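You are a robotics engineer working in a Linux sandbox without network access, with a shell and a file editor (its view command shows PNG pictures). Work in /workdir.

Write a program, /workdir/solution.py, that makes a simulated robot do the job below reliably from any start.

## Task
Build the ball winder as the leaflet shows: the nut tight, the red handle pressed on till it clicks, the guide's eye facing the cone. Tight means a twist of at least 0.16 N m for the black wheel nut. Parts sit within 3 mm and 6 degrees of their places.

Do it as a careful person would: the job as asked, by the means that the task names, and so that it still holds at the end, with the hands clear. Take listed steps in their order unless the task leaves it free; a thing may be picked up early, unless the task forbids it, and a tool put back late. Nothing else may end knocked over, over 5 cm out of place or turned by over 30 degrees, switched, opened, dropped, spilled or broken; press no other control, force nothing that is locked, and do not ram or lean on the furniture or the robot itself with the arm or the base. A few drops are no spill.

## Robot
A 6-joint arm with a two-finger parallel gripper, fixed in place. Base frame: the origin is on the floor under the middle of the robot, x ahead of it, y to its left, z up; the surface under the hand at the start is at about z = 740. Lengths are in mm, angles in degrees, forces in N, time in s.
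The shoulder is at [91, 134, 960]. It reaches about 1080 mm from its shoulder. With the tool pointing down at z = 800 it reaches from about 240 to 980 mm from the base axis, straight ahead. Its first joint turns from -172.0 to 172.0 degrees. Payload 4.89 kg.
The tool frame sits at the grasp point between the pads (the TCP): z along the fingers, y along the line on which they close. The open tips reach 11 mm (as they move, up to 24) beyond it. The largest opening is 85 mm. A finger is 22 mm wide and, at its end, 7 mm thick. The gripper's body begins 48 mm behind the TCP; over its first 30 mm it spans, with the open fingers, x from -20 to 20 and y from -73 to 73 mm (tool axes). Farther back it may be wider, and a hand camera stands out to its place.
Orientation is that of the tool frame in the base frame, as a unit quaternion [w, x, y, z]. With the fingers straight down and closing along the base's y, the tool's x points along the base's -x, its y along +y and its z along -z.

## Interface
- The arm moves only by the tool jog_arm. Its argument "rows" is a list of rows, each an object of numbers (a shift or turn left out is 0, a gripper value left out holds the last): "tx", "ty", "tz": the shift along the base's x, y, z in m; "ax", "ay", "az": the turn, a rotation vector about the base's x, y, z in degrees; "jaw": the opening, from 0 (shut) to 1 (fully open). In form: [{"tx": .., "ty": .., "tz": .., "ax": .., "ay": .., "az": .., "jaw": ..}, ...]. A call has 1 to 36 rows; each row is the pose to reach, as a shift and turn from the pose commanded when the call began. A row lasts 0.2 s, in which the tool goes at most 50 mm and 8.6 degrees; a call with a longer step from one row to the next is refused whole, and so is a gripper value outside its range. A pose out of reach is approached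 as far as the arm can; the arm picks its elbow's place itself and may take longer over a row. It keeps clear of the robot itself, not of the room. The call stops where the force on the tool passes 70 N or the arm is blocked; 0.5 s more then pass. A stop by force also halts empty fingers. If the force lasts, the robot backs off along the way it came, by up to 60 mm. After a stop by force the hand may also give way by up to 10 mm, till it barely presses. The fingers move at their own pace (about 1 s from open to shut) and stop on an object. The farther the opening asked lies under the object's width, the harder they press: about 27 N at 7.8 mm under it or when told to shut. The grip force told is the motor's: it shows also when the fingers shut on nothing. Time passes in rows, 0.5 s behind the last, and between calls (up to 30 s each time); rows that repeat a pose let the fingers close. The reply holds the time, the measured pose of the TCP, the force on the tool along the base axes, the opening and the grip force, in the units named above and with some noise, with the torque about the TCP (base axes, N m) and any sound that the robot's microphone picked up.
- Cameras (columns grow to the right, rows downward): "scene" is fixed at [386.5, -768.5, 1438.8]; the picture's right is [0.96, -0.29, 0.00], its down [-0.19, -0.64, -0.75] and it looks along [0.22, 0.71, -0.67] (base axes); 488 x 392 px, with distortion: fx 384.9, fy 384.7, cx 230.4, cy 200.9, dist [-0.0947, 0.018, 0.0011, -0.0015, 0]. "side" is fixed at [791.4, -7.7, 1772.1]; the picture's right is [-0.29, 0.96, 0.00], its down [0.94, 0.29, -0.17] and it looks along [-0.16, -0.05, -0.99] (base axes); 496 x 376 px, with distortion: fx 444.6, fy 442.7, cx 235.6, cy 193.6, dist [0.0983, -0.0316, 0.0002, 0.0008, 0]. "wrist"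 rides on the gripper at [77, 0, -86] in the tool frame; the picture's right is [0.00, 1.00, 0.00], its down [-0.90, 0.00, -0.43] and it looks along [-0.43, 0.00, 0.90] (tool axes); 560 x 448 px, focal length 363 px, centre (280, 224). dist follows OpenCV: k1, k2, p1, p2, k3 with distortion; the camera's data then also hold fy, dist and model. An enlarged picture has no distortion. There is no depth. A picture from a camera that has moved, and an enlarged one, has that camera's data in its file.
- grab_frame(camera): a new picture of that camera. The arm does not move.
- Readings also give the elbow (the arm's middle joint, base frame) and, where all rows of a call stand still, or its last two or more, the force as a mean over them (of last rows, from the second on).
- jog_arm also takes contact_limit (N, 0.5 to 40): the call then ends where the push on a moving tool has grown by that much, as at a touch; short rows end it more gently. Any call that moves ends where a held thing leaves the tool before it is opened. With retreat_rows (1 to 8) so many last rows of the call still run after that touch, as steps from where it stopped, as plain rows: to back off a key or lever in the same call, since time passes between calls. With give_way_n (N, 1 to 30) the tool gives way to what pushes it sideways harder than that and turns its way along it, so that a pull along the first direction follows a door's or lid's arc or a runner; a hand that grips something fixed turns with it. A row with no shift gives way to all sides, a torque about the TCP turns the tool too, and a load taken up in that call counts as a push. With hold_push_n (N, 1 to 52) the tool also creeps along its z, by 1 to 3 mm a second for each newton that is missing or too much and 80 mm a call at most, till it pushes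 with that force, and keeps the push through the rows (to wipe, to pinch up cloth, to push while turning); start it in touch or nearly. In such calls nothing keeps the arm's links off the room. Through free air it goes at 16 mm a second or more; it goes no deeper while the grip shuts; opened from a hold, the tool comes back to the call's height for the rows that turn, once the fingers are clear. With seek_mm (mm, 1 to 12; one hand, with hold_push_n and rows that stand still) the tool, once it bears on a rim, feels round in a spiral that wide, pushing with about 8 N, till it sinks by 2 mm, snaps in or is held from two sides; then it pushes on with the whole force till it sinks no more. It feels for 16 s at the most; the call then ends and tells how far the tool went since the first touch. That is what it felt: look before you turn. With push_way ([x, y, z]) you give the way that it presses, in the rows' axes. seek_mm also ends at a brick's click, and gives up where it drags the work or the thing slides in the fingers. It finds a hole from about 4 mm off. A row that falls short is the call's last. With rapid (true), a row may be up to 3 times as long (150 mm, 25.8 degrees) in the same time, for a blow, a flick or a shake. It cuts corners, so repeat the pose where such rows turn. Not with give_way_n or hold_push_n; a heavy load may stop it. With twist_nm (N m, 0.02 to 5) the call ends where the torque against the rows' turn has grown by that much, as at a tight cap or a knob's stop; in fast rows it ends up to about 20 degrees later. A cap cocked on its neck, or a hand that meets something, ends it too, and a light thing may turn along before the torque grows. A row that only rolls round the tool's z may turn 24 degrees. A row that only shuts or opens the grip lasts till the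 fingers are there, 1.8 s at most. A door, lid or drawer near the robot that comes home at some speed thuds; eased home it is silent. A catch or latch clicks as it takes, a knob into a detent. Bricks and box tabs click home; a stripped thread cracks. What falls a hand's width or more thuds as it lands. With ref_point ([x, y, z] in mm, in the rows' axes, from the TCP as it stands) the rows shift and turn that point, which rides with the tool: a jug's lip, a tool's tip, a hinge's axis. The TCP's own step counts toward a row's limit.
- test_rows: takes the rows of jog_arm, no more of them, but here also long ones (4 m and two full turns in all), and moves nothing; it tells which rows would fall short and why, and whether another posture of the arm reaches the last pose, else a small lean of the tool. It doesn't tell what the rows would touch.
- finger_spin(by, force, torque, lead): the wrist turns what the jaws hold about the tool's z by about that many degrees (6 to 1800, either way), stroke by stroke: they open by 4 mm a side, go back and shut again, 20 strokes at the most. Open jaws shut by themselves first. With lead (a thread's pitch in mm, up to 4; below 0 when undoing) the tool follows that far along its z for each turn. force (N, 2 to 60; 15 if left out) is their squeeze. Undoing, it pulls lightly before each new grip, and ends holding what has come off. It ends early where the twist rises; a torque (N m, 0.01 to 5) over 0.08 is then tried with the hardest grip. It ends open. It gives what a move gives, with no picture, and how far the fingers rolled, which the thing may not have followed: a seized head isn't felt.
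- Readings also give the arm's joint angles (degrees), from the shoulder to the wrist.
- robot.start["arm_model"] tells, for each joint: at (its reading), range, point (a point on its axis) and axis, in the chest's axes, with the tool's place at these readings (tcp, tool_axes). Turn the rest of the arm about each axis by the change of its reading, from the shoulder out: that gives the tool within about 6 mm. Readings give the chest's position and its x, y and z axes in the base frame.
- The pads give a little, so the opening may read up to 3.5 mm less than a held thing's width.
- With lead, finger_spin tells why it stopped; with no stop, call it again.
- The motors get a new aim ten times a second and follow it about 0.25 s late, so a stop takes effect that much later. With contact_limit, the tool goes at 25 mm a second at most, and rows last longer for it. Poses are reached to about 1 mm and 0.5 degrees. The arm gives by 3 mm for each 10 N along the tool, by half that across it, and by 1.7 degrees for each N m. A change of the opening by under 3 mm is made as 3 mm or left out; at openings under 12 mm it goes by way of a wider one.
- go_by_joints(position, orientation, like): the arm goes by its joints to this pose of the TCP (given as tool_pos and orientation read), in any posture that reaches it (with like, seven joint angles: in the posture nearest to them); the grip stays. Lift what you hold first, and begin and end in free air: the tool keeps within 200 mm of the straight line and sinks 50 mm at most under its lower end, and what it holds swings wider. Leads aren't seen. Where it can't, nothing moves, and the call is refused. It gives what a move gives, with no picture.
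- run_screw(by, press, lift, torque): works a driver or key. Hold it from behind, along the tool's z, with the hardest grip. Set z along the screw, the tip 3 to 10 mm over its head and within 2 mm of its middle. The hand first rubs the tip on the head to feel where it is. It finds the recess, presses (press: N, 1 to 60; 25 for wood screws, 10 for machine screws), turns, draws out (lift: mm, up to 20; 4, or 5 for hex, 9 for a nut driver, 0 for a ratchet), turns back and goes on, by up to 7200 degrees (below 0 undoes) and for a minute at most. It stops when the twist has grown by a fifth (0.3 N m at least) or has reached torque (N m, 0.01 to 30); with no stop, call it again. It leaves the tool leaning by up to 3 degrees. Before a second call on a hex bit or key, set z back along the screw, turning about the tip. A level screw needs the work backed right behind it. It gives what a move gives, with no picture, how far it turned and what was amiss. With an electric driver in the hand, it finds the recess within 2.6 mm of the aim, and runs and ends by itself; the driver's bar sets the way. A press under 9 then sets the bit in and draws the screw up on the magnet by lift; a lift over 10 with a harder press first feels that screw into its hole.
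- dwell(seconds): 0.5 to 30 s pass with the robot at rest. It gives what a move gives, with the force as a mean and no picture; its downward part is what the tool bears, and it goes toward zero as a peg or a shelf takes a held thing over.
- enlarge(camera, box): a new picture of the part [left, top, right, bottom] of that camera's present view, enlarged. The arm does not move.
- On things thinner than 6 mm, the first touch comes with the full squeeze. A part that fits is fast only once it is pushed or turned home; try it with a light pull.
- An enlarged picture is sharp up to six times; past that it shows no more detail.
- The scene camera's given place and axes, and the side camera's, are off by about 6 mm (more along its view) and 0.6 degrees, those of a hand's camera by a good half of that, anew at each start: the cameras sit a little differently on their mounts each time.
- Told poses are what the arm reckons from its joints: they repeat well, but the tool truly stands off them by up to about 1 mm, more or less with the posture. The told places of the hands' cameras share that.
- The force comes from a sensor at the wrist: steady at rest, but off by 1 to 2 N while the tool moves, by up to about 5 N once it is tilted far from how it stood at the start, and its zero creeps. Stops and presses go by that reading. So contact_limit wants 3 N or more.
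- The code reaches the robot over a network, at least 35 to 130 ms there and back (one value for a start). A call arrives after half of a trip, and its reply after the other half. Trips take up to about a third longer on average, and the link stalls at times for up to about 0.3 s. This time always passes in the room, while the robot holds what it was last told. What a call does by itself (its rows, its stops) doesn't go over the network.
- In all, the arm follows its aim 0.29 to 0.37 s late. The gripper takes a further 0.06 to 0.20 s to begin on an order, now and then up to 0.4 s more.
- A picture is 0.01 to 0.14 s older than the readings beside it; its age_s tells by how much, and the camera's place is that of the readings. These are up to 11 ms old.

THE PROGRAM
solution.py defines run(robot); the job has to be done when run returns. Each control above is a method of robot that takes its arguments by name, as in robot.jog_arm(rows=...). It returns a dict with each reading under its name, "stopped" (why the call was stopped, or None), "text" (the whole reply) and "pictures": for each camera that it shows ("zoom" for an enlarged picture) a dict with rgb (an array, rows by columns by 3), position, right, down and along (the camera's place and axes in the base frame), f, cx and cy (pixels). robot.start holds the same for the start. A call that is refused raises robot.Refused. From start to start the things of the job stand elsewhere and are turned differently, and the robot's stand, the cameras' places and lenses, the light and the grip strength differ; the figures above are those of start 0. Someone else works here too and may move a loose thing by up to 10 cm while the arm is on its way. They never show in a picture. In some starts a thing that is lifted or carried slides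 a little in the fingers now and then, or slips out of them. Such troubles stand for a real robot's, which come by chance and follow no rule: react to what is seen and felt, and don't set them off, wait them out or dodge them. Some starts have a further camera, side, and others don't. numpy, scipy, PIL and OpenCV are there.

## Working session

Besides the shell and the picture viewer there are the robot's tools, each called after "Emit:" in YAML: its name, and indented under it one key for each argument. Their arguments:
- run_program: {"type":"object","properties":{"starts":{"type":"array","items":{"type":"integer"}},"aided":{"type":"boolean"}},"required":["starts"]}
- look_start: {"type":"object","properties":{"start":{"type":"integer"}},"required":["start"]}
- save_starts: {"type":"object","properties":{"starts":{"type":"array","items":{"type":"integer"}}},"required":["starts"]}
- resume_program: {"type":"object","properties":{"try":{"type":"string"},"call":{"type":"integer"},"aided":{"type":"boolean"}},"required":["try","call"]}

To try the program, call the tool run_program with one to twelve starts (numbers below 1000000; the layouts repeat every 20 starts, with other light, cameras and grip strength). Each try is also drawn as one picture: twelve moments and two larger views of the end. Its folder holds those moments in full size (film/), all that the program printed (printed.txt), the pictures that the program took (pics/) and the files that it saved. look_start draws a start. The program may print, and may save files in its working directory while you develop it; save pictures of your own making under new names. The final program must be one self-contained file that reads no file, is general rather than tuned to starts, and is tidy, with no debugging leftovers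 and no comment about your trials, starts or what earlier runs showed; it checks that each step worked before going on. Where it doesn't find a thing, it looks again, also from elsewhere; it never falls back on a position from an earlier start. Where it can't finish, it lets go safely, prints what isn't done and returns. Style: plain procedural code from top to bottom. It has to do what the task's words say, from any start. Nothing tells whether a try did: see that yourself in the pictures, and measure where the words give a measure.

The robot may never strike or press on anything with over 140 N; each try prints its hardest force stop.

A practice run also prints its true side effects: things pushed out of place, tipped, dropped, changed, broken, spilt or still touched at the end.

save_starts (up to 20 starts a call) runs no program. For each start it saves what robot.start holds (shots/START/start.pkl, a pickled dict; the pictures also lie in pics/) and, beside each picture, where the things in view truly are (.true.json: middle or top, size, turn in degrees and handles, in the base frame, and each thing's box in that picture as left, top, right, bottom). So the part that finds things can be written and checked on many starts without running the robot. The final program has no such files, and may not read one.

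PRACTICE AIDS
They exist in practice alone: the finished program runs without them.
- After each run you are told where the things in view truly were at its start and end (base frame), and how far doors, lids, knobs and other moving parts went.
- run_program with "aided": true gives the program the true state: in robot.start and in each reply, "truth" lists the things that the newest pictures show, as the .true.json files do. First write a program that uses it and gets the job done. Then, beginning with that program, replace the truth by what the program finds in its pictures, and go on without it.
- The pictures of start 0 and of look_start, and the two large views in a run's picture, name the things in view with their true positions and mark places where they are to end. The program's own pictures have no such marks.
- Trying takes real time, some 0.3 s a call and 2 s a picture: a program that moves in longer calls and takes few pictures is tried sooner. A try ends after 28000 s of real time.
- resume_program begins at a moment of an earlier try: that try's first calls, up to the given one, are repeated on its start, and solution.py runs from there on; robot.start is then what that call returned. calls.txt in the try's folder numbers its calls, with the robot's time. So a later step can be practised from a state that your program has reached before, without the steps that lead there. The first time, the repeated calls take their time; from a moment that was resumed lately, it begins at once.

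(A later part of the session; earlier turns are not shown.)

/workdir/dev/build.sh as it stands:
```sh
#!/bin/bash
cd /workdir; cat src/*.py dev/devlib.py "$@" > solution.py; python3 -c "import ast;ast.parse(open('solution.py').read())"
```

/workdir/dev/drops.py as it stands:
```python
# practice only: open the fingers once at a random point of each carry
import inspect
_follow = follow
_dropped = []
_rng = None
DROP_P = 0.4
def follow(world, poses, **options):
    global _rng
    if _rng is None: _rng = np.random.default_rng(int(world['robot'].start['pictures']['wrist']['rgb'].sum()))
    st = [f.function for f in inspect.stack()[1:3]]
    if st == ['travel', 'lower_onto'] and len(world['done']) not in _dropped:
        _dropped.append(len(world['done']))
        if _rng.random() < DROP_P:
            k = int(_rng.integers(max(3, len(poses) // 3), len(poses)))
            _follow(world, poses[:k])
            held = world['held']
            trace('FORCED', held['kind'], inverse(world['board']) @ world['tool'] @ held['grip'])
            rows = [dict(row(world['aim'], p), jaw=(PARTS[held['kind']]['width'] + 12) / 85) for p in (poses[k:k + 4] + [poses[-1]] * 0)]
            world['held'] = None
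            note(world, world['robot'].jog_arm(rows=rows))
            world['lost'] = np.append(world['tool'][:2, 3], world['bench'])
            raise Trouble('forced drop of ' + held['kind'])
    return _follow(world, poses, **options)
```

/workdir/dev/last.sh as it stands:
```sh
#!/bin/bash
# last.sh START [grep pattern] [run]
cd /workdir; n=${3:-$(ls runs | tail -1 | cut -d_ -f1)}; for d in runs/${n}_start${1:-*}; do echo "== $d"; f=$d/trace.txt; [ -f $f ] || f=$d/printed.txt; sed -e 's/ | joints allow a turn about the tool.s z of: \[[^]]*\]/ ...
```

Emit:
run_program:
  starts: [24,25,26,27,28,29,30,31,32,33,34,35]

```text
start 24: the program ran to its end; ended at 619 s after 200 calls; force stops 0; side effects: none; picture: runs/025_start24/film.png
truly, at the start (base frame, mm): brass bush middle [990.0, 364.0, 745.0], turned -145.0 degrees; brass bush middle [651.0, 79.0, 745.0], turned 3.0 degrees; drive wheel middle [910.0, -320.0, 758.0], turned 157.0 degrees; slanted spindle head middle [774.0, 349.0, 776.0], turned -82.0 degrees; winding cone middle [739.0, 264.0, 783.0], turned -83.0 degrees; yarn guide middle [544.0, -335.0, 796.0], turned 32.0 degrees; black wheel nut middle [534.0, 8.0, 747.0], turned -105.0 degrees; red crank handle middle [697.0, -15.0, 752.0], turned -43.0 degrees
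truly, at the end (base frame, mm): brass bush middle [784.0, -20.0, 763.0], turned -174.0 degrees; brass bush middle [784.0, 69.0, 763.0], turned 3.0 degrees; drive wheel middle [784.0, -20.0, 786.0], turned -89.0 degrees; slanted spindle head middle [784.0, 69.0, 804.0], turned -90.0 degrees; winding cone middle [783.0, 84.0, 850.0], turned -98.0 degrees; yarn guide middle [784.0, 152.0, 800.0], turned -90.0 degrees; black wheel nut middle [784.0, -20.0, 806.0], turned -96.0 degrees; red crank handle middle [785.0, -62.0, 808.0], turned 133.0 degrees; ball winder leaflet middle [1033.0, 53.0, 873.0], turned -86.0 degrees
The ball winder is built.

start 25: the program ran to its end; ended at 590 s after 201 calls; force stops 0; side effects: none; picture: runs/025_start25/film.png
truly, at the start (base frame, mm): brass bush middle [848.0, 269.0, 745.0], turned -91.0 degrees; brass bush middle [711.0, 391.0, 745.0], turned -90.0 degrees; drive wheel middle [988.0, -253.0, 758.0], turned -106.0 degrees; slanted spindle head middle [670.0, 131.0, 776.0], turned 153.0 degrees; winding cone middle [643.0, 24.0, 783.0], turned 149.0 degrees; yarn guide middle [748.0, -186.0, 796.0], turned -45.0 degrees; black wheel nut middle [575.0, -385.0, 747.0], turned 90.0 degrees; red crank handle middle [611.0, -95.0, 752.0], turned -33.0 degrees
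truly, at the end (base frame, mm): brass bush middle [784.0, 69.0, 763.0], turned -106.0 degrees; brass bush middle [784.0, -20.0, 763.0], turned -120.0 degrees; drive wheel middle [784.0, -20.0, 786.0], turned -89.0 degrees; slanted spindle head middle [784.0, 68.0, 804.0], turned -90.0 degrees; winding cone middle [784.0, 84.0, 850.0], turned 164.0 degrees; yarn guide middle [784.0, 152.0, 800.0], turned -90.0 degrees; black wheel nut middle [784.0, -20.0, 806.0], turned 121.0 degrees; red crank handle middle [785.0, -62.0, 808.0], turned -162.0 degrees; ball winder leaflet middle [1062.0, 92.0, 873.0], turned -92.0 degrees
The ball winder is built.

start 26: the program ran to its end; ended at 603 s after 200 calls; force stops 0; side effects: none; picture: runs/025_start26/film.png
truly, at the start (base frame, mm): brass bush middle [461.0, 138.0, 745.0], turned 83.0 degrees; brass bush middle [616.0, 149.0, 745.0], turned -92.0 degrees; drive wheel middle [784.0, -401.0, 758.0], turned -1.0 degrees; slanted spindle head middle [907.0, 252.0, 776.0], turned 156.0 degrees; winding cone middle [727.0, 164.0, 783.0], turned 50.0 degrees; yarn guide middle [475.0, -82.0, 796.0], turned 118.0 degrees; black wheel nut middle [446.0, -420.0, 747.0], turned 25.0 degrees; red crank handle middle [703.0, -271.0, 752.0], turned -166.0 degrees; drilled offcut middle [644.0, -455.0, 751.0], turned -90.0 degrees; ball winder leaflet middle [939.0, -43.0, 873.0], turned -96.0 degrees
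truly, at the end (base frame, mm): brass bush middle [684.0, -32.0, 763.0], turned 68.0 degrees; brass bush middle [684.0, -120.0, 763.0], turned -122.0 degrees; drive wheel middle [684.0, -120.0, 786.0], turned -89.0 degrees; slanted spindle head middle [684.0, -32.0, 804.0], turned -90.0 degrees; winding cone middle [684.0, -17.0, 850.0], turned 49.0 degrees; yarn guide middle [685.0, 52.0, 800.0], turned 90.0 degrees; black wheel nut middle [684.0, -120.0, 806.0], turned 77.0 degrees; red crank handle middle [685.0, -162.0, 808.0], turned -149.0 degrees; ball winder leaflet middle [939.0, -43.0, 873.0], turned -96.0 degrees
Trouble: the nut is not where it was.
The ball winder is built.

start 27: the program ran to its end; ended at 745 s after 259 calls; force stops 0; side effects: none; picture: runs/025_start27/film.png
truly, at the start (base frame, mm): brass bush middle [570.0, -131.0, 745.0], turned 84.0 degrees; brass bush middle [534.0, 171.0, 745.0], turned 24.0 degrees; drive wheel middle [912.0, -372.0, 758.0], turned 9.0 degrees; slanted spindle head middle [494.0, -77.0, 776.0], turned 150.0 degrees; winding cone middle [767.0, 272.0, 783.0], turned 26.0 degrees; yarn guide middle [640.0, -261.0, 796.0], turned 55.0 degrees; black wheel nut middle [587.0, -323.0, 747.0], turned 13.0 degrees; red crank handle middle [528.0, -276.0, 752.0], turned 171.0 degrees
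truly, at the end (base frame, mm): brass bush middle [684.0, -120.0, 763.0], turned 91.0 degrees; brass bush middle [684.0, -31.0, 763.0], turned 9.0 degrees; drive wheel middle [684.0, -120.0, 786.0], turned -88.0 degrees; slanted spindle head middle [684.0, -31.0, 804.0], turned -90.0 degrees; winding cone middle [684.0, -16.0, 850.0], turned 10.0 degrees; yarn guide middle [684.0, 52.0, 800.0], turned 91.0 degrees; black wheel nut middle [684.0, -120.0, 806.0], turned 35.0 degrees; red crank handle middle [686.0, -162.0, 808.0], turned 82.0 degrees; ball winder leaflet middle [974.0, 9.0, 873.0], turned -89.0 degrees
Trouble: the wheel is not where it was.
Trouble: the handle has slipped out of the fingers.
The ball winder is built.

start 28: the program ran to its end; ended at 550 s after 188 calls; force stops 0; side effects: none; picture: runs/025_start28/film.png
truly, at the start (base frame, mm): brass bush middle [591.0, 68.0, 745.0], turned 159.0 degrees; brass bush middle [458.0, 38.0, 745.0], turned -147.0 degrees; drive wheel middle [713.0, -232.0, 758.0], turned -35.0 degrees; slanted spindle head middle [804.0, -35.0, 776.0], turned -56.0 degrees; winding cone middle [417.0, 180.0, 783.0], turned 145.0 degrees; yarn guide middle [776.0, -409.0, 796.0], turned 35.0 degrees; black wheel nut middle [502.0, -74.0, 747.0], turned -110.0 degrees; red crank handle middle [532.0, -278.0, 752.0], turned 20.0 degrees
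truly, at the end (base frame, mm): brass bush middle [684.0, 19.0, 763.0], turned 144.0 degrees; brass bush middle [684.0, -70.0, 763.0], turned -147.0 degrees; drive wheel middle [684.0, -70.0, 786.0], turned -88.0 degrees; slanted spindle head middle [684.0, 18.0, 804.0], turned -90.0 degrees; winding cone middle [684.0, 33.0, 850.0], turned 146.0 degrees; yarn guide middle [684.0, 102.0, 800.0], turned -90.0 degrees; black wheel nut middle [684.0, -70.0, 806.0], turned -84.0 degrees; red crank handle middle [685.0, -112.0, 808.0], turned -148.0 degrees; ball winder leaflet middle [965.0, -78.0, 873.0], turned -94.0 degrees
The ball winder is built.

start 29: the program ran to its end; ended at 566 s after 180 calls; force stops 0; side effects: none; picture: runs/025_start29/film.png
truly, at the start (base frame, mm): brass bush middle [615.0, 7.0, 745.0], turned -64.0 degrees; brass bush middle [805.0, 295.0, 745.0], turned -139.0 degrees; drive wheel middle [765.0, -201.0, 758.0], turned 28.0 degrees; slanted spindle head middle [774.0, 356.0, 776.0], turned 54.0 degrees; winding cone middle [641.0, 317.0, 783.0], turned 157.0 degrees; yarn guide middle [621.0, -80.0, 796.0], turned -63.0 degrees; black wheel nut middle [882.0, 46.0, 747.0], turned 107.0 degrees; red crank handle middle [610.0, -141.0, 752.0], turned 166.0 degrees
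truly, at the end (base frame, mm): brass bush middle [784.0, -20.0, 763.0], turned -63.0 degrees; brass bush middle [784.0, 68.0, 763.0], turned -124.0 degrees; drive wheel middle [784.0, -20.0, 786.0], turned -89.0 degrees; slanted spindle head middle [784.0, 68.0, 804.0], turned -90.0 degrees; winding cone middle [784.0, 83.0, 850.0], turned 145.0 degrees; yarn guide middle [784.0, 152.0, 800.0], turned -90.0 degrees; black wheel nut middle [784.0, -20.0, 806.0], turned 99.0 degrees; red crank handle middle [785.0, -62.0, 808.0], turned -149.0 degrees; ball winder leaflet middle [1053.0, 84.0, 873.0], turned -81.0 degrees
The ball winder is built.

start 30: the program ran to its end; ended at 619 s after 206 calls; force stops 0; side effects: none; picture: runs/025_start30/film.png
truly, at the start (base frame, mm): brass bush middle [596.0, 267.0, 745.0], turned 33.0 degrees; brass bush middle [687.0, 268.0, 745.0], turned 112.0 degrees; drive wheel middle [777.0, -375.0, 758.0], turned 96.0 degrees; slanted spindle head middle [792.0, 384.0, 776.0], turned -60.0 degrees; winding cone middle [500.0, 81.0, 783.0], turned 52.0 degrees; yarn guide middle [598.0, -309.0, 796.0], turned 144.0 degrees; black wheel nut middle [517.0, -94.0, 747.0], turned -99.0 degrees; red crank handle middle [596.0, 5.0, 752.0], turned 94.0 degrees; drilled offcut middle [644.0, -405.0, 751.0], turned -90.0 degrees
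truly, at the end (base frame, mm): brass bush middle [684.0, 18.0, 763.0], turned 4.0 degrees; brass bush middle [684.0, -70.0, 763.0], turned 84.0 degrees; drive wheel middle [684.0, -70.0, 786.0], turned -91.0 degrees; slanted spindle head middle [684.0, 18.0, 804.0], turned -91.0 degrees; winding cone middle [684.0, 33.0, 850.0], turned 50.0 degrees; yarn guide middle [684.0, 102.0, 800.0], turned 90.0 degrees; black wheel nut middle [684.0, -70.0, 806.0], turned -84.0 degrees; red crank handle middle [684.0, -112.0, 808.0], turned -138.0 degrees; ball winder leaflet middle [906.0, 54.0, 873.0], turned -83.0 degrees
Trouble: the spindle has slipped out of the fingers.
The ball winder is built.

start 31: the program ran to its end; ended at 596 s after 212 calls; force stops 0; side effects: none; picture: runs/025_start31/film.png
truly, at the start (base frame, mm): brass bush middle [643.0, -145.0, 745.0], turned 95.0 degrees; brass bush middle [525.0, 23.0, 745.0], turned 19.0 degrees; drive wheel middle [831.0, -312.0, 758.0], turned -6.0 degrees; slanted spindle head middle [866.0, 90.0, 776.0], turned 139.0 degrees; winding cone middle [858.0, 213.0, 783.0], turned 170.0 degrees; yarn guide middle [552.0, -361.0, 796.0], turned -88.0 degrees; black wheel nut middle [892.0, -76.0, 747.0], turned 130.0 degrees; red crank handle middle [576.0, -270.0, 752.0], turned 170.0 degrees
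truly, at the end (base frame, mm): brass bush middle [784.0, -120.0, 763.0], turned 110.0 degrees; brass bush middle [784.0, -32.0, 763.0], turned 19.0 degrees; drive wheel middle [784.0, -120.0, 786.0], turned -89.0 degrees; slanted spindle head middle [784.0, -32.0, 804.0], turned -89.0 degrees; winding cone middle [784.0, -17.0, 850.0], turned 171.0 degrees; yarn guide middle [784.0, 52.0, 800.0], turned -90.0 degrees; black wheel nut middle [784.0, -120.0, 806.0], turned 130.0 degrees; red crank handle middle [785.0, -162.0, 808.0], turned -138.0 degrees; ball winder leaflet middle [1043.0, -2.0, 873.0], turned -93.0 degrees
The ball winder is built.

start 32: the program ran to its end; ended at 584 s after 195 calls; force stops 0; side effects: none; picture: runs/025_start32/film.png
truly, at the start (base frame, mm): brass bush middle [496.0, 203.0, 745.0], turned -128.0 degrees; brass bush middle [793.0, 257.0, 745.0], turned -68.0 degrees; drive wheel middle [806.0, -184.0, 758.0], turned 31.0 degrees; slanted spindle head middle [887.0, 216.0, 776.0], turned 59.0 degrees; winding cone middle [805.0, 439.0, 783.0], turned -47.0 degrees; yarn guide middle [658.0, -352.0, 796.0], turned 87.0 degrees; black wheel nut middle [596.0, -189.0, 747.0], turned 15.0 degrees; red crank handle middle [672.0, -116.0, 752.0], turned 101.0 degrees
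truly, at the end (base frame, mm): brass bush middle [784.0, 68.0, 763.0], turned -142.0 degrees; brass bush middle [784.0, -20.0, 763.0], turned -97.0 degrees; drive wheel middle [784.0, -20.0, 786.0], turned -89.0 degrees; slanted spindle head middle [784.0, 68.0, 804.0], turned -90.0 degrees; winding cone middle [784.0, 83.0, 850.0], turned -60.0 degrees; yarn guide middle [784.0, 152.0, 800.0], turned 91.0 degrees; black wheel nut middle [784.0, -20.0, 806.0], turned 40.0 degrees; red crank handle middle [785.0, -62.0, 808.0], turned -151.0 degrees; ball winder leaflet middle [1050.0, 101.0, 873.0], turned -94.0 degrees
The ball winder is built.

start 33: the program ran to its end; ended at 598 s after 201 calls; force stops 0; side effects: none; picture: runs/025_start33/film.png
truly, at the start (base frame, mm): brass bush middle [855.0, 43.0, 745.0], turned -7.0 degrees; brass bush middle [862.0, 240.0, 745.0], turned -53.0 degrees; drive wheel middle [771.0, -251.0, 758.0], turned 24.0 degrees; slanted spindle head middle [527.0, 100.0, 776.0], turned 149.0 degrees; winding cone middle [781.0, 171.0, 783.0], turned 26.0 degrees; yarn guide middle [503.0, -153.0, 796.0], turned 36.0 degrees; black wheel nut middle [621.0, 35.0, 747.0], turned -112.0 degrees; red crank handle middle [845.0, -481.0, 752.0], turned 161.0 degrees; drilled offcut middle [694.0, -405.0, 751.0], turned -90.0 degrees
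truly, at the end (base frame, mm): brass bush middle [734.0, -70.0, 763.0], turned -22.0 degrees; brass bush middle [734.0, 18.0, 763.0], turned -68.0 degrees; drive wheel middle [734.0, -70.0, 786.0], turned -89.0 degrees; slanted spindle head middle [734.0, 18.0, 804.0], turned -90.0 degrees; winding cone middle [734.0, 34.0, 850.0], turned 25.0 degrees; yarn guide middle [734.0, 102.0, 800.0], turned -90.0 degrees; black wheel nut middle [734.0, -70.0, 806.0], turned -104.0 degrees; red crank handle middle [735.0, -112.0, 808.0], turned -139.0 degrees; ball winder leaflet middle [1022.0, -24.0, 873.0], turned -93.0 degrees
The ball winder is built.

start 34: the program ran to its end; ended at 588 s after 185 calls; force stops 0; side effects: none; picture: runs/025_start34/film.png
truly, at the start (base frame, mm): brass bush middle [160.0, 689.0, 745.0], turned 61.0 degrees; brass bush middle [218.0, 879.0, 745.0], turned -157.0 degrees; drive wheel middle [677.0, 614.0, 758.0], turned 95.0 degrees; slanted spindle head middle [49.0, 696.0, 776.0], turned 134.0 degrees; winding cone middle [127.0, 851.0, 783.0], turned 74.0 degrees; yarn guide middle [659.0, 448.0, 796.0], turned -154.0 degrees; black wheel nut middle [214.0, 501.0, 747.0], turned 171.0 degrees; red crank handle middle [483.0, 610.0, 752.0], turned -36.0 degrees; drilled offcut middle [565.0, 416.0, 751.0], turned -45.0 degrees
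truly, at the end (base frame, mm): brass bush middle [356.0, 681.0, 763.0], turned 46.0 degrees; brass bush middle [294.0, 744.0, 763.0], turned -172.0 degrees; drive wheel middle [356.0, 682.0, 786.0], turned -45.0 degrees; slanted spindle head middle [294.0, 744.0, 804.0], turned -45.0 degrees; winding cone middle [283.0, 755.0, 850.0], turned 59.0 degrees; yarn guide middle [235.0, 803.0, 800.0], turned -46.0 degrees; black wheel nut middle [357.0, 682.0, 806.0], turned 178.0 degrees; red crank handle middle [386.0, 652.0, 808.0], turned -105.0 degrees; ball winder leaflet middle [512.0, 920.0, 873.0], turned -45.0 degrees
The ball winder is built.

start 35: the program ran to its end; ended at 556 s after 183 calls; force stops 0; side effects: none; picture: runs/025_start35/film.png
truly, at the start (base frame, mm): brass bush middle [783.0, 78.0, 745.0], turned -173.0 degrees; brass bush middle [491.0, 285.0, 745.0], turned 15.0 degrees; drive wheel middle [506.0, -11.0, 758.0], turned 121.0 degrees; slanted spindle head middle [770.0, 279.0, 776.0], turned -22.0 degrees; winding cone middle [650.0, 218.0, 783.0], turned -117.0 degrees; yarn guide middle [721.0, -297.0, 796.0], turned 44.0 degrees; black wheel nut middle [773.0, -68.0, 747.0], turned 135.0 degrees; red crank handle middle [540.0, -215.0, 752.0], turned -167.0 degrees; drilled offcut middle [644.0, -405.0, 751.0], turned -90.0 degrees
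truly, at the end (base frame, mm): brass bush middle [684.0, -70.0, 763.0], turned 173.0 degrees; brass bush middle [684.0, 18.0, 763.0], turned -14.0 degrees; drive wheel middle [684.0, -70.0, 786.0], turned -89.0 degrees; slanted spindle head middle [684.0, 18.0, 804.0], turned -89.0 degrees; winding cone middle [684.0, 33.0, 850.0], turned -133.0 degrees; yarn guide middle [684.0, 102.0, 800.0], turned -90.0 degrees; black wheel nut middle [684.0, -70.0, 806.0], turned 126.0 degrees; red crank handle middle [685.0, -112.0, 808.0], turned -149.0 degrees; ball winder leaflet middle [936.0, -115.0, 873.0], turned -89.0 degrees
The ball winder is built.
```

View /workdir/runs/025_start27/film.png

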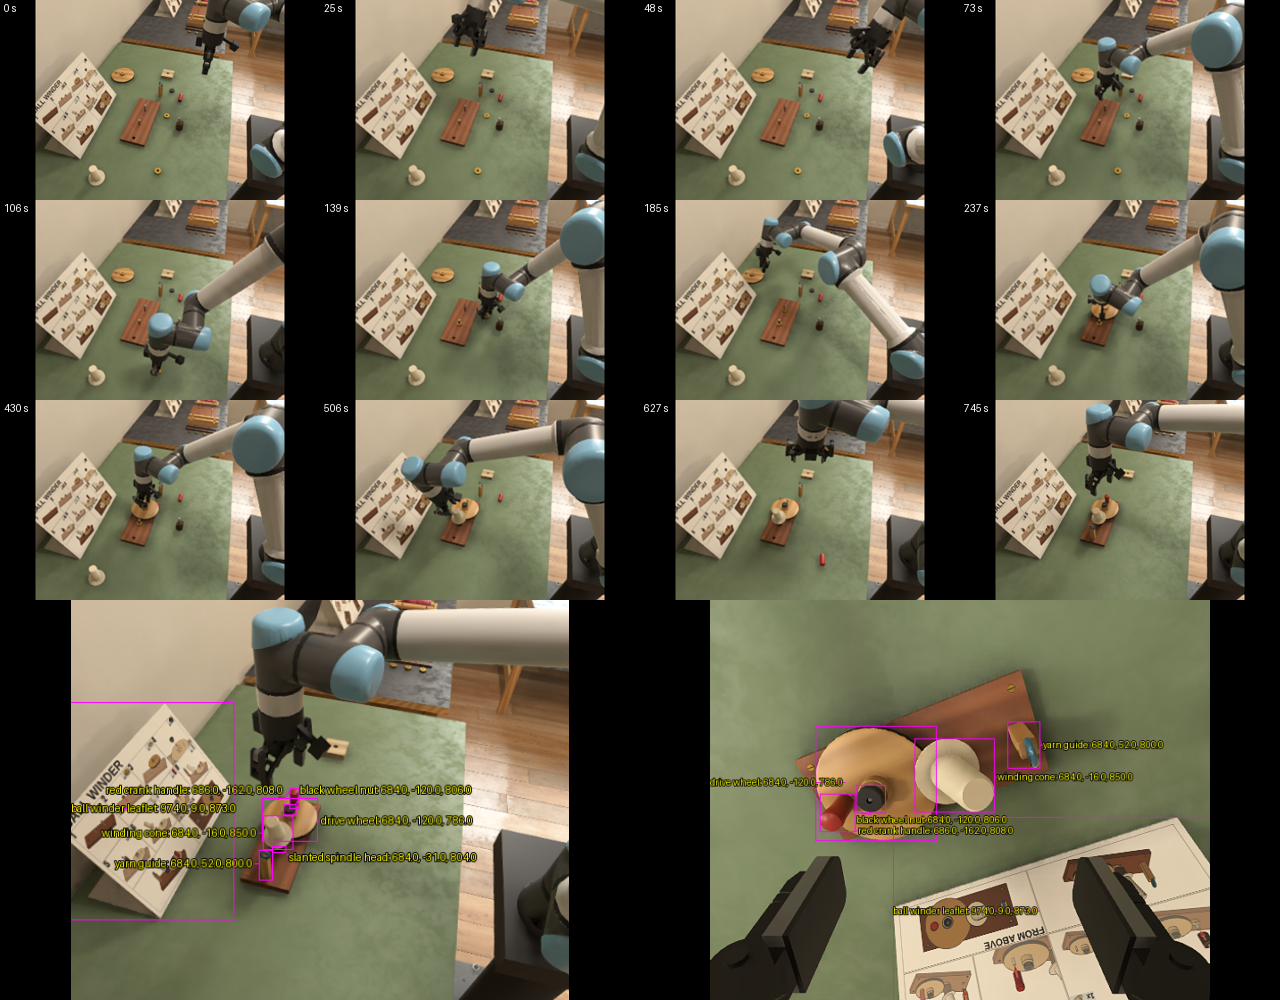

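```bash
cd /workdir; dev/last.sh '*' 'twist|press |seek|SLIP|Trouble|stopped|set down|dragged|located' | cut -c1-230
```

```text
== runs/025_start24
 spin [783.47 -20.26 826.01 | yaw 163.3 tilt 179.3>-18] F: [0.2, 0.0, 0.1] | mean force: [0.31, 0.01, 0.05] | fingers rolled: 350.0 | strokes: 5 | stopped: the twist at the wrist rose to the torque asked for #43
 twist [ 0.12 -0.01 -4.15] 0.0 F: [0.2, -0.4, 0.1] | row 10: the torque grew by the amount asked #43
 dragged [-55. 0. 0.] F: [0.5, 0.1, -0.1] #54
 press 22 -0.07 F: [-0.3, -0.9, 3.2] | heard: snap | row 11: touch #58
 seek [-2.42 -0.05 -0.43 | yaw 0.1 tilt 0.3>87] F: [0.9, 0.6, 1.5] | mean force: [-0.19, 0.34, 7.12] | the tool went since the first touch: [-0.9, -2.7, -14.0] | row 1: it sank and bears again, or is held from two sides #63
== runs/025_start25
 seek [0.09 -0.05 -0.54 | yaw 0.1 tilt 0.5>-48] F: [0.1, -0.4, 0.2] | mean force: [-1.45, 0.06, 3.04] | the tool went since the first touch: [-0.2, 0.0, -31.9] | row 1: it sank and bears again, or is held from two sides #28
 seek [-0.32 0.24 -0.93 | yaw -0.2 tilt 0.7>-171] F: [0.0, 0.3, 0.7] | mean force: [-0.75, 0.46, 4.48] | the tool went since the first touch: [-0.8, -0.2, -0.4] | row 1: it sank and bears again, or is held from two sides #33
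 spin [783.42 -20.18 826.75 | yaw 154.1 tilt 179.5>-179] F: [-0.4, 1.0, 0.4] | mean force: [-0.19, 0.83, 0.52] | fingers rolled: 354.0 | strokes: 5 | stopped: the twist at the wrist rose to the torque asked for #41
 twist [ 0. 0. -0.81] 0.0 F: [-0.3, 0.4, 0.9] | row 4: the torque grew by the amount asked #41
 set down [0.15 0.69 -0.08 | yaw -0.2 tilt 0.4>-114] F: [-0.6, -1.0, 1.2] | row 11: touch #54
 press 22 -0.22 F: [-0.4, -1.7, 3.3] | heard: snap | row 11: touch #58
== runs/025_start26
>> Trouble: the nut is not where it was.
 located nut 4 [ 400.38 -504.39 746.9 ] [400.51 -504.43 740.08 | yaw 140.3 tilt 0.2>68] 0.82 #47
 spin [683.46 -119.48 827.42 | yaw 152.3 tilt 179.8>-104] F: [-0.2, 0.2, -0.3] | mean force: [-0.13, 0.16, -0.35] | fingers rolled: 351.0 | strokes: 5 | stopped: the twist at the wrist rose to the torque asked for #49
 twist [-0.02 -0.11 -0.58] 0.03 F: [-0.1, 0.1, 0.2] | row 4: the torque grew by the amount asked #49
 seek [-0.42 0.35 -0.33 | yaw 0.2 tilt 0.8>71] F: [1.3, 0.6, 0.8] | mean force: [-0.87, 0.58, 5.82] | the tool went since the first touch: [-0.9, 0.0, 0.1] | row 1: it sank and bears again, or is held from two sides #54
 press 22 0.47 F: [0.3, -0.9, 2.3] | heard: snap | row 11: touch #62
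== runs/025_start27
 seek [0.11 -0.04 -0.27 | yaw -0.4 tilt 1.0>-17] F: [-0.8, -0.1, 0.5] | mean force: [0.37, -0.61, 5.93] | the tool went since the first touch: [0.5, -0.5, -0.2] | row 1: it sank and bears again, or is held from two sides #40
>> Trouble: the wheel is not where it was.
 located wheel 2 [ 969.76 -347.89 757.54] [970.48 -347.31 739.77 | yaw 8.5 tilt 0.1>-144] 0.94 #47
 spin [683.53 -119.54 827.65 | yaw 155.8 tilt 179.3>-93] F: [0.3, -0.9, 0.0] | mean force: [0.25, -0.82, -0.1] | fingers rolled: 353.0 | strokes: 5 | stopped: the twist at the wrist rose to the torque asked for #53
 twist [-0.14 -0.09 -0.58] 0.0 F: [1.0, -0.6, 0.1] | row 4: the torque grew by the amount asked #53
 SLIP handle [552.32 -192.05 850.96 | yaw -162.3 tilt 75.1>-73] F: [1.7, 1.2, -1.4] | heard: thud | row 15: the held thing left the tool #64
>> Trouble: the handle has slipped out of the fingers.
 dragged [-55. 0. 0.] F: [5.1, -0.7, 5.8] #67
 dragged [-55. 0. 0.] F: [0.6, -1.1, 0.2] #70
 set down [0.06 -0.19 -0.50 | yaw -0.1 tilt 0.1>-151] F: [1.0, -0.6, 1.0] | row 11: touch #75
 seek [-0.50 1.94 0.50 | yaw -3.0 tilt 0.7>-73] F: [0.9, -5.5, 6.6] | mean force: [1.38, -0.9, 5.3] | the tool went since the first touch: [1.3, 1.3, 0.2] #80
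 press 22 -0.0 F: [0.1, -1.6, 2.9] | heard: snap | row 10: touch #80
 seek [-0.42 -0.20 0.05 | yaw 0.7 tilt 0.9>-85] F: [-0.2, -2.4, 1.9] | mean force: [-1.01, -3.83, 7.99] | the tool went since the first touch: [1.6, -0.1, 0.1] | row 1: it sank and bears again, or is held from two sides #85
== runs/025_start28
 spin [684.41 -69.48 827.08 | yaw 159.7 tilt 179.5>66] F: [0.1, 0.3, -0.8] | mean force: [0.35, 0.48, -0.87] | fingers rolled: 361.0 | strokes: 5 | stopped: the twist at the wrist rose to the torque asked for #47
 twist [-0. 0. -0.36] 0.0 F: [0.6, 0.7, -0.7] | row 3: the torque grew by the amount asked #47
 press 22 -0.5 F: [0.2, 0.4, 3.0] | heard: snap | row 10: touch #59
== runs/025_start29
 seek [-0.62 0.12 -0.38 | yaw -0.3 tilt 0.7>-177] F: [0.9, -0.6, 1.6] | mean force: [-0.82, 0.06, 5.76] | the tool went since the first touch: [-1.0, 0.0, 0.0] | row 1: it sank and bears again, or is held from two sides #28
 spin [783.07 -21.26 826.70 | yaw 161.4 tilt 179.7>-73] F: [0.2, 0.3, -0.2] | mean force: [0.28, -0.07, -0.04] | fingers rolled: 354.0 | strokes: 5 | stopped: the twist at the wrist rose to the torque asked for #40
 twist [-0.03 -0.23 -0.58] 0.0 F: [0.1, 0.1, 0.1] | row 4: the torque grew by the amount asked #40
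 press 22 -0.52 F: [-0.3, -0.1, 2.0] | heard: snap | row 11: touch #52
== runs/025_start30
 spin [683.00 -69.88 826.13 | yaw 154.6 tilt 179.7>51] F: [0.2, -0.3, 0.6] | mean force: [-0.05, -0.2, 0.62] | fingers rolled: 351.0 | strokes: 5 | stopped: the twist at the wrist rose to the torque asked for #43
 twist [-0.07 0.26 -6.31] 0.0 F: [1.2, 0.0, 0.7] | row 12: the torque grew by the amount asked #43
 SLIP spindle [743.67 225.58 830.09 | yaw 108.9 tilt 0.6>-89] F: [0.7, -0.7, 0.2] | row 12: the held thing left the tool #46
>> Trouble: the spindle has slipped out of the fingers.
 located spindle 4 [736.5 360.87 758.09] [750.20 327.90 758.08 | yaw 25.1 tilt 89.6>113] 0.86 #54
 press 22 -0.12 F: [0.5, -0.5, 2.2] | heard: snap | row 10: touch #64
== runs/025_start31
 spin [783.24 -121.00 827.03 | yaw 161.7 tilt 179.5>-36] F: [-0.8, 0.2, 0.6] | mean force: [-0.75, 0.08, 0.34] | fingers rolled: 353.0 | strokes: 5 | stopped: the twist at the wrist rose to the torque asked for #50
 twist [ 0. 0. -0.45] 0.0 F: [-0.7, -0.3, -0.3] | row 3: the torque grew by the amount asked #50
 set down [-0.26 -0.07 -0.03 | yaw -0.0 tilt 0.3>-68] F: [-0.7, 0.3, 0.3] | row 12: touch #63
 press 22 -0.15 F: [-0.5, -0.7, 3.2] | heard: snap | row 11: touch #67
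== runs/025_start32
 seek [-0.58 -0.51 -0.45 | yaw 0.3 tilt 0.7>-163] F: [1.1, 0.8, 1.0] | mean force: [-0.55, -0.05, 5.13] | the tool went since the first touch: [-0.9, -0.7, 0.0] | row 1: it sank and bears again, or is held from two sides #41
 spin [782.65 -19.86 826.67 | yaw 166.2 tilt 179.7>83] F: [0.3, 0.1, -0.1] | mean force: [0.22, 0.24, -0.13] | fingers rolled: 358.0 | strokes: 5 | stopped: the twist at the wrist rose to the torque asked for #53
 twist [ 0. 0. -0.58] 0.0 F: [0.3, 0.0, 0.2] | row 4: the torque grew by the amount asked #53
 press 22 -0.31 F: [-0.1, -0.6, 2.3] | heard: snap | row 11: touch #65
== runs/025_start33
 seek [-0.78 0.23 -0.21 | yaw -0.3 tilt 1.1>-177] F: [1.0, -0.9, 0.4] | mean force: [-0.96, -0.2, 3.97] | the tool went since the first touch: [-1.1, 0.2, 0.1] | row 1: it sank and bears again, or is held from two sides #34
 spin [735.33 -70.30 826.88 | yaw 157.2 tilt 179.7>-56] F: [-0.3, -1.3, -0.6] | mean force: [-0.35, -1.26, -0.57] | fingers rolled: 356.0 | strokes: 5 | stopped: the twist at the wrist rose to the torque asked for #42
 twist [ 0. 0. -0.7] 0.0 F: [0.0, -0.5, -0.7] | row 3: the torque grew by the amount asked #42
 set down [-0.06 -0.20 -0.26 | yaw 0.0 tilt 0.2>110] F: [-0.9, -0.6, 0.3] | row 11: touch #55
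 press 22 -0.07 F: [-0.4, -1.0, 1.8] | heard: snap | row 11: touch #59
== runs/025_start34
 spin [357.44 683.13 826.37 | yaw -131.8 tilt 179.7>141] F: [-0.1, -0.1, 0.3] | mean force: [-0.06, 0.01, 0.45] | fingers rolled: 355.0 | strokes: 5 | stopped: the twist at the wrist rose to the torque asked for #41
 twist [-0. 0. -0.61] 0.0 F: [0.0, 0.2, -0.1] | row 4: the torque grew by the amount asked #41
 press 22 -0.09 F: [1.0, -0.2, 2.6] | heard: snap | row 11: touch #53
 seek [-0.63 0.29 1.43 | yaw -0.2 tilt 1.5>157] F: [0.7, -0.1, -1.3] | mean force: [1.43, -0.72, 5.11] | the tool went since the first touch: [1.5, -2.0, 0.1] | row 1: it sank and bears again, or is held from two sides #58
== runs/025_start35
 spin [684.60 -69.88 826.44 | yaw 158.4 tilt 179.4>-169] F: [0.1, -0.2, -0.3] | mean force: [0.17, -0.41, -0.25] | fingers rolled: 352.0 | strokes: 5 | stopped: the twist at the wrist rose to the torque asked for #42
 twist [-0.02 -0.11 -0.81] 0.0 F: [1.1, -0.2, 0.0] | row 4: the torque grew by the amount asked #42
 press 22 -0.13 F: [0.6, -1.4, 2.7] | heard: snap | row 11: touch #54
```

```bash
cd /workdir; dev/last.sh 24 | cut -c1-200 | sed -n '1,16p;60,140p'
```

```text
== runs/025_start24
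 calibration [ 2.5 -4.21 -0.13 0.23 -0.39 -0.37 -5.62 2.46 0.46] 0.98 4 #6
 examined guide 0.52 0.21 [666.56 76.26 740.00 | yaw -163.8 tilt 0.0>-118] #8
 examined cone 0.92 0.8 [738.79 265.98 740.00 | yaw 0.0 tilt 0.0>-6] #9
 examined spindle 0.7 0.86 [774.11 350.67 740.00 | yaw 98.0 tilt 0.0>58] #10
 examined handle 0.73 0.89 [714.59 -31.15 751.03 | yaw 136.3 tilt 88.0>136] #11
 examined bush 0.62 0.86 [650.48 80.45 740.00 | yaw -0.0 tilt 0.0>-104] #12
 examined nut 0.81 0.92 [534.10 9.05 740.00 | yaw 0.0 tilt 0.0>60] #16
 examined guide 0.52 0.15 [967.04 361.89 740.00 | yaw 34.5 tilt 0.0>85] #18
 examined offcut 0.4 0.51 [1067.46 235.36 740.00 | yaw 4.1 tilt 0.0>-52] #19
 examined bush 0.56 0.92 [989.44 364.33 740.00 | yaw -0.0 tilt 0.0>7] #20
 examined wheel 0.64 0.72 [909.89 -319.49 740.00 | yaw 157.3 tilt 0.0>-102] #22
 examined guide 0.78 0.9 [543.69 -334.04 740.00 | yaw 30.3 tilt 0.0>-60] #23
 examined offcut 0.75 0.99 [744.06 -353.83 740.00 | yaw -0.1 tilt 0.0>-24] #24
 board height 757.56 #24
 calibration [ 1.73 -3.9 0.4 0.31 -0.26 -0.33 -0.09 0.07 -0.01] 0.97 8 #28
 misfit spindle 0.42 -0.26 [-0.09 0.01 0.42 | yaw -0.3 tilt 0.0>55] 0.88 #48
 PLAN cone 50 -255 -15 [740.79 266.51 794.66 | yaw -165.0 tilt 165.0>15] #49
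 look again cone [ 0.45 -1.9 0. ] [739.23 264.08 739.56 | yaw -0.0 tilt 0.0>-24] 0.96 #50
 gripped cone 35.2 38.0 [15.71 0.26 53.16 | yaw 90.0 tilt 165.2>-180] #50
 in hand still [-0.45 0.13 0.16] [ 0.09 0.24 -0.08] 0.86 35.2 #51
 in hand slid [-0.47 0.14 0.19] [ 0.09 0.21 -0.07] 0.87 35.2 #51
 in hand tipped [-0.55 0.15 0.19] [ 0.11 0.29 -0.1 ] 0.87 35.2 #51
 down [-0.33 0.04 -0.00 | yaw 0.3 tilt 0.1>-83] F: [0.8, 0.3, 0.4] | row 19: touch #51
 misfit cone 0.07 0.01 [-0.36 -0.08 -0.06 | yaw 0.0 tilt 0.0>90] 0.97 #52
 dragged [-55. 0. 0.] F: [0.5, 0.1, -0.1] #54
 examined handle 0.83 0.96 [690.36 -55.08 750.58 | yaw 116.0 tilt 88.0>116] #56
 PLAN handle 37 -120 -45 [676.66 -26.97 767.01 | yaw -64.0 tilt 137.0>-64] #56
 look again handle [ 0.2 -1.54 0. ] [690.56 -56.62 750.58 | yaw 115.9 tilt 88.0>116] 0.98 #57
 gripped handle 22.0 38.2 [11.88 0.18 33.66 | yaw -68.0 tilt 135.0>-180] #57
 in hand still [ 0.21 -0.01 0.36] [-0.07 -0.02 -0. ] 0.99 22.0 #58
 in hand slid [ 0.2 -0.02 0.36] [-0.07 -0.02 -0. ] 0.99 22.0 #58
 in hand tipped [ 0.07 -0.08 0.34] [-0.34 0.42 -0.01] 0.99 22.0 #58
 down [0.35 0.39 1.29 | yaw 0.2 tilt 0.4>-84] F: [1.6, -0.6, 1.2] | row 17: touch #58
 press 22 -0.07 F: [-0.3, -0.9, 3.2] | heard: snap | row 11: touch #58
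 misfit handle 0.06 1.79 [-0.54 1.32 0.06 | yaw 1.8 tilt 0.0>-3] 1.0 #59
 PLAN guide 33 -180 -30 [535.93 -338.59 814.34 | yaw -149.7 tilt 150.0>30] #60
 look again guide [1.44 0.04 0. ] [545.13 -334.00 739.56 | yaw 31.7 tilt 0.0>-41] 0.96 #61
 gripped guide 18.0 38.1 [29.11 -0.14 69.05 | yaw 0.0 tilt 149.9>-180] #61
 in hand still [ 0.07 0.69 -0.13] [ 0.25 -0.02 -0.01] 0.84 18.0 #62
 in hand slid [ 0.06 0.47 -0.41] [ 0.16 0.01 -0. ] 0.84 18.0 #62
 in hand tipped [0.08 1.88 0.96] [-0.72 -0.08 0. ] 0.93 18.0 #62
 down [0.32 -0.36 13.49 | yaw 0.2 tilt 0.2>-104] F: [0.6, 0.1, 0.6] | row 11: touch #62
 in hand still [-0.03 0.28 0.14] [ 0.12 0.03 -0. ] 0.94 18.0 #63
 in hand slid [-0.03 0.41 0.34] [ 0.16 0.01 -0.01] 0.97 18.0 #63
 in hand tipped [-0.02 0.93 0.6 ] [ 0.38 0.01 -0.01] 0.97 18.0 #63
 seek [-2.42 -0.05 -0.43 | yaw 0.1 tilt 0.3>87] F: [0.9, 0.6, 1.5] | mean force: [-0.19, 0.34, 7.12] | the tool went since the first touch: [-0.9, -2.7, -14.0] | row 1: it sank and bears again, or is 
 misfit guide 0.6 -0.15 [-0.39 0.27 0.60 | yaw -0.2 tilt 0.0>105] 0.79 #64
 misfit handle 0.09 2.0 [-0.28 1.48 0.09 | yaw 2.0 tilt 0.0>6] 1.0 #65
 misfit cone -0.79 -0.76 [0.57 0.01 -0.63 | yaw -0.7 tilt 0.3>-90] 0.94 #66
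>> The ball winder is built.
```

```bash
cd /workdir; dev/last.sh 27 | cut -c1-200 | sed -n '/SLIP/,$p'; cat dev/ov.py
```

```text
 SLIP handle [552.32 -192.05 850.96 | yaw -162.3 tilt 75.1>-73] F: [1.7, 1.2, -1.4] | heard: thud | row 15: the held thing left the tool #64
>> Trouble: the handle has slipped out of the fingers.
 F: [1.7, 1.2, -1.4] | heard: thud | row 15: the held thing left the tool #64
 examined handle 0.83 0.99 [586.73 -125.51 750.77 | yaw -54.6 tilt 88.0>-55] #66
 dragged [-55. 0. 0.] F: [5.1, -0.7, 5.8] #67
 examined handle 0.85 0.96 [578.20 -127.52 750.77 | yaw -59.2 tilt 88.0>-59] #69
 dragged [-55. 0. 0.] F: [0.6, -1.1, 0.2] #70
 examined handle 0.85 0.95 [567.10 -133.08 750.77 | yaw -61.6 tilt 88.0>-62] #72
 PLAN handle 30 0 -90 [575.40 -148.45 766.19 | yaw 118.4 tilt 178.0>-62] #73
 look again handle [-0.63 -0.03 0. ] [566.46 -133.11 750.77 | yaw -61.6 tilt 88.0>-62] 0.88 #74
 gripped handle 21.6 43.1 [17.62 0.21 14.55 | yaw 70.4 tilt 90.0>180] #74
 in hand still [ 0.08 -0.22 -0.14] [ 0.01 0.01 -0.22] 0.84 21.6 #75
 in hand slid [ 0.07 -0.17 -0.22] [ 0.02 0.01 -0.2 ] 0.84 21.6 #75
 in hand tipped [ 0.06 -0.24 -0.13] [ 0.02 0.02 -0.36] 0.84 21.6 #75
 set down [0.06 -0.19 -0.50 | yaw -0.1 tilt 0.1>-151] F: [1.0, -0.6, 1.0] | row 11: touch #75
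 look again handle [ 0.43 -0.01 0. ] [449.94 71.49 750.77 | yaw 103.6 tilt 88.0>104] 0.88 #76
 PLAN handle 37 -120 -45 [442.61 101.89 767.20 | yaw -76.4 tilt 137.0>-76] #77
 look again handle [-0.18 -0.56 0. ] [449.76 70.92 750.77 | yaw 103.4 tilt 88.0>103] 1.0 #78
 gripped handle 22.1 42.7 [11.68 0.13 33.67 | yaw -67.7 tilt 134.9>-180] #78
 in hand still [0.21 0.08 0.29] [-0.02 -0.02 -0. ] 1.0 22.1 #79
 in hand slid [0.2 0.07 0.3 ] [-0.02 -0.01 0. ] 1.0 22.1 #79
 in hand tipped [0.26 0.12 0.28] [-0.05 0.05 -0. ] 0.99 22.1 #79
 down [0.51 -0.26 19.12 | yaw 0.0 tilt 0.2>32] F: [1.2, 0.4, -2.1] | row 11: touch #79
 in hand still [ 0.03 0.04 -0.01] [-0.01 -0.02 0. ] 1.0 22.1 #80
 in hand slid [ 0.04 0.04 -0.02] [-0.01 -0.02 0. ] 1.0 22.1 #80
 in hand tipped [ 0.17 0.11 -0.01] [ 0.16 -0.31 0. ] 1.0 22.1 #80
 seek [-0.50 1.94 0.50 | yaw -3.0 tilt 0.7>-73] F: [0.9, -5.5, 6.6] | mean force: [1.38, -0.9, 5.3] | the tool went since the first touch: [1.3, 1.3, 0.2] #80
 press 22 -0.0 F: [0.1, -1.6, 2.9] | heard: snap | row 10: touch #80
 misfit handle 0.11 2.84 [-0.33 2.11 0.11 | yaw 2.8 tilt 0.0>19] 1.0 #81
 PLAN guide 33 -180 -30 [644.65 -252.41 814.53 | yaw 55.9 tilt 150.0>-124] #82
 look again guide [-1.16 -1.07 -0. ] [638.44 -260.94 739.74 | yaw -125.3 tilt 0.0>76] 0.96 #83
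 gripped guide 17.9 42.8 [29.71 0.13 69.60 | yaw 0.1 tilt 150.0>180] #83
 in hand still [ 0.21 0.43 -0.08] [ 0.16 -0.05 -0.02] 0.82 17.9 #84
 in hand slid [ 0.21 0.31 -0.22] [ 0.11 -0.03 -0.03] 0.8 17.9 #84
 in hand tipped [0.21 1.07 0.51] [-0.18 -0.12 -0.04] 0.88 17.9 #84
 down [-0.49 -0.04 12.38 | yaw -0.2 tilt 0.0>120] F: [-0.3, -2.2, 0.5] | row 11: touch #84
 in hand still [-0.03 0.07 0.11] [ 0.04 -0.11 -0.01] 0.9 17.9 #85
 in hand slid [-0.02 0.11 0.22] [ 0.04 -0.11 -0. ] 0.9 17.9 #85
 in hand tipped [-0.04 0.46 0.16] [ 0.58 -0.07 0.01] 0.91 17.9 #85
 seek [-0.42 -0.20 0.05 | yaw 0.7 tilt 0.9>-85] F: [-0.2, -2.4, 1.9] | mean force: [-1.01, -3.83, 7.99] | the tool went since the first touch: [1.6, -0.1, 0.1] | row 1: it sank and bears again, or is 
 misfit guide 0.14 -0.2 [-0.35 0.18 0.14 | yaw -0.2 tilt 0.0>89] 0.93 #86
 misfit handle 0.06 2.85 [-0.34 2.09 0.06 | yaw 2.9 tilt 0.0>3] 1.0 #87
 misfit cone -0.56 -0.26 [0.74 -0.32 -0.33 | yaw -0.2 tilt 0.1>-90] 0.89 #88
>> The ball winder is built.
exec(open('/workdir/dev/load.py').read())
L=pickle.load(open(f'/workdir/runs/{sys.argv[1]}/shots.pkl','rb'))
ims=[]
for a in sys.argv[2:]:
    plain=a.endswith('p'); n=int(a.rstrip('p'))
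    v,w=view_of(L[n]); im=v['rgb'].copy()
    if not plain:
        things=[(SHAPES[t['kind']],t['pose']) for t in w['loose']+list(w['built'].values())]
        if w['board'] is not None: things.append((BOARD,w['board']))
        if w['held']: things.append((SHAPES[w['held']['kind']],w['tool']@w['held']['grip']))
        if w['leaflet'] is not None: things.append((LEAFLET,w['leaflet']))
        for k,(t,p) in enumerate(things):
            if carry(inverse(v['eye'])@p,t['middle'])[2]>20: draw(im,v,t,p,others=things[:k]+things[k+1:])
    ims.append(label(im,f"{n} {L[n]['tag']}"))
mont(ims,min(len(ims),3) if len(ims)!=4 else 2,640 if len(ims)>4 else 800)
```

```bash
cd /workdir; rm -f runs/0[01]*/shots.pkl runs/02[123]*/shots.pkl; dev/build.sh dev/drops.py; grep -c true_up runs/*/trace.txt | grep -v ':0'; grep -h "misfit" runs/02[345]*/trace.txt | awk '{ if ($2=="spindle'"'"'s"||$2=="wheel'"'"'s") {k="bush";h=$4;a=$5} else {k=$2;h=$3;a=$4}; q=$(NF-1); n[k]++; if(h>mh[k])mh[k]=h; if(a<0)a=-a; if(a>ma[k])ma[k]=a; if(!(k in mq)||q<mq[k])mq[k]=q } END {for(k in n) print k,n[k],"max h",mh[k],"max a",ma[k],"min q",mq[k]}'
```

```text
spindle 29 max h 1.8 max a 2.71 min q 0.69
guide 26 max h 1.48 max a 1.19 min q 0.64
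nut 29 max h 0.6 max a  min q 0.82
wheel 35 max h 0.32 max a 120.41 min q 0.0
bush 60 max h 0.41 max a  min q 0.97
cone 56 max h 1.35 max a 3.4 min q 0.77
handle 55 max h 0.55 max a 3.07 min q 0.98
```

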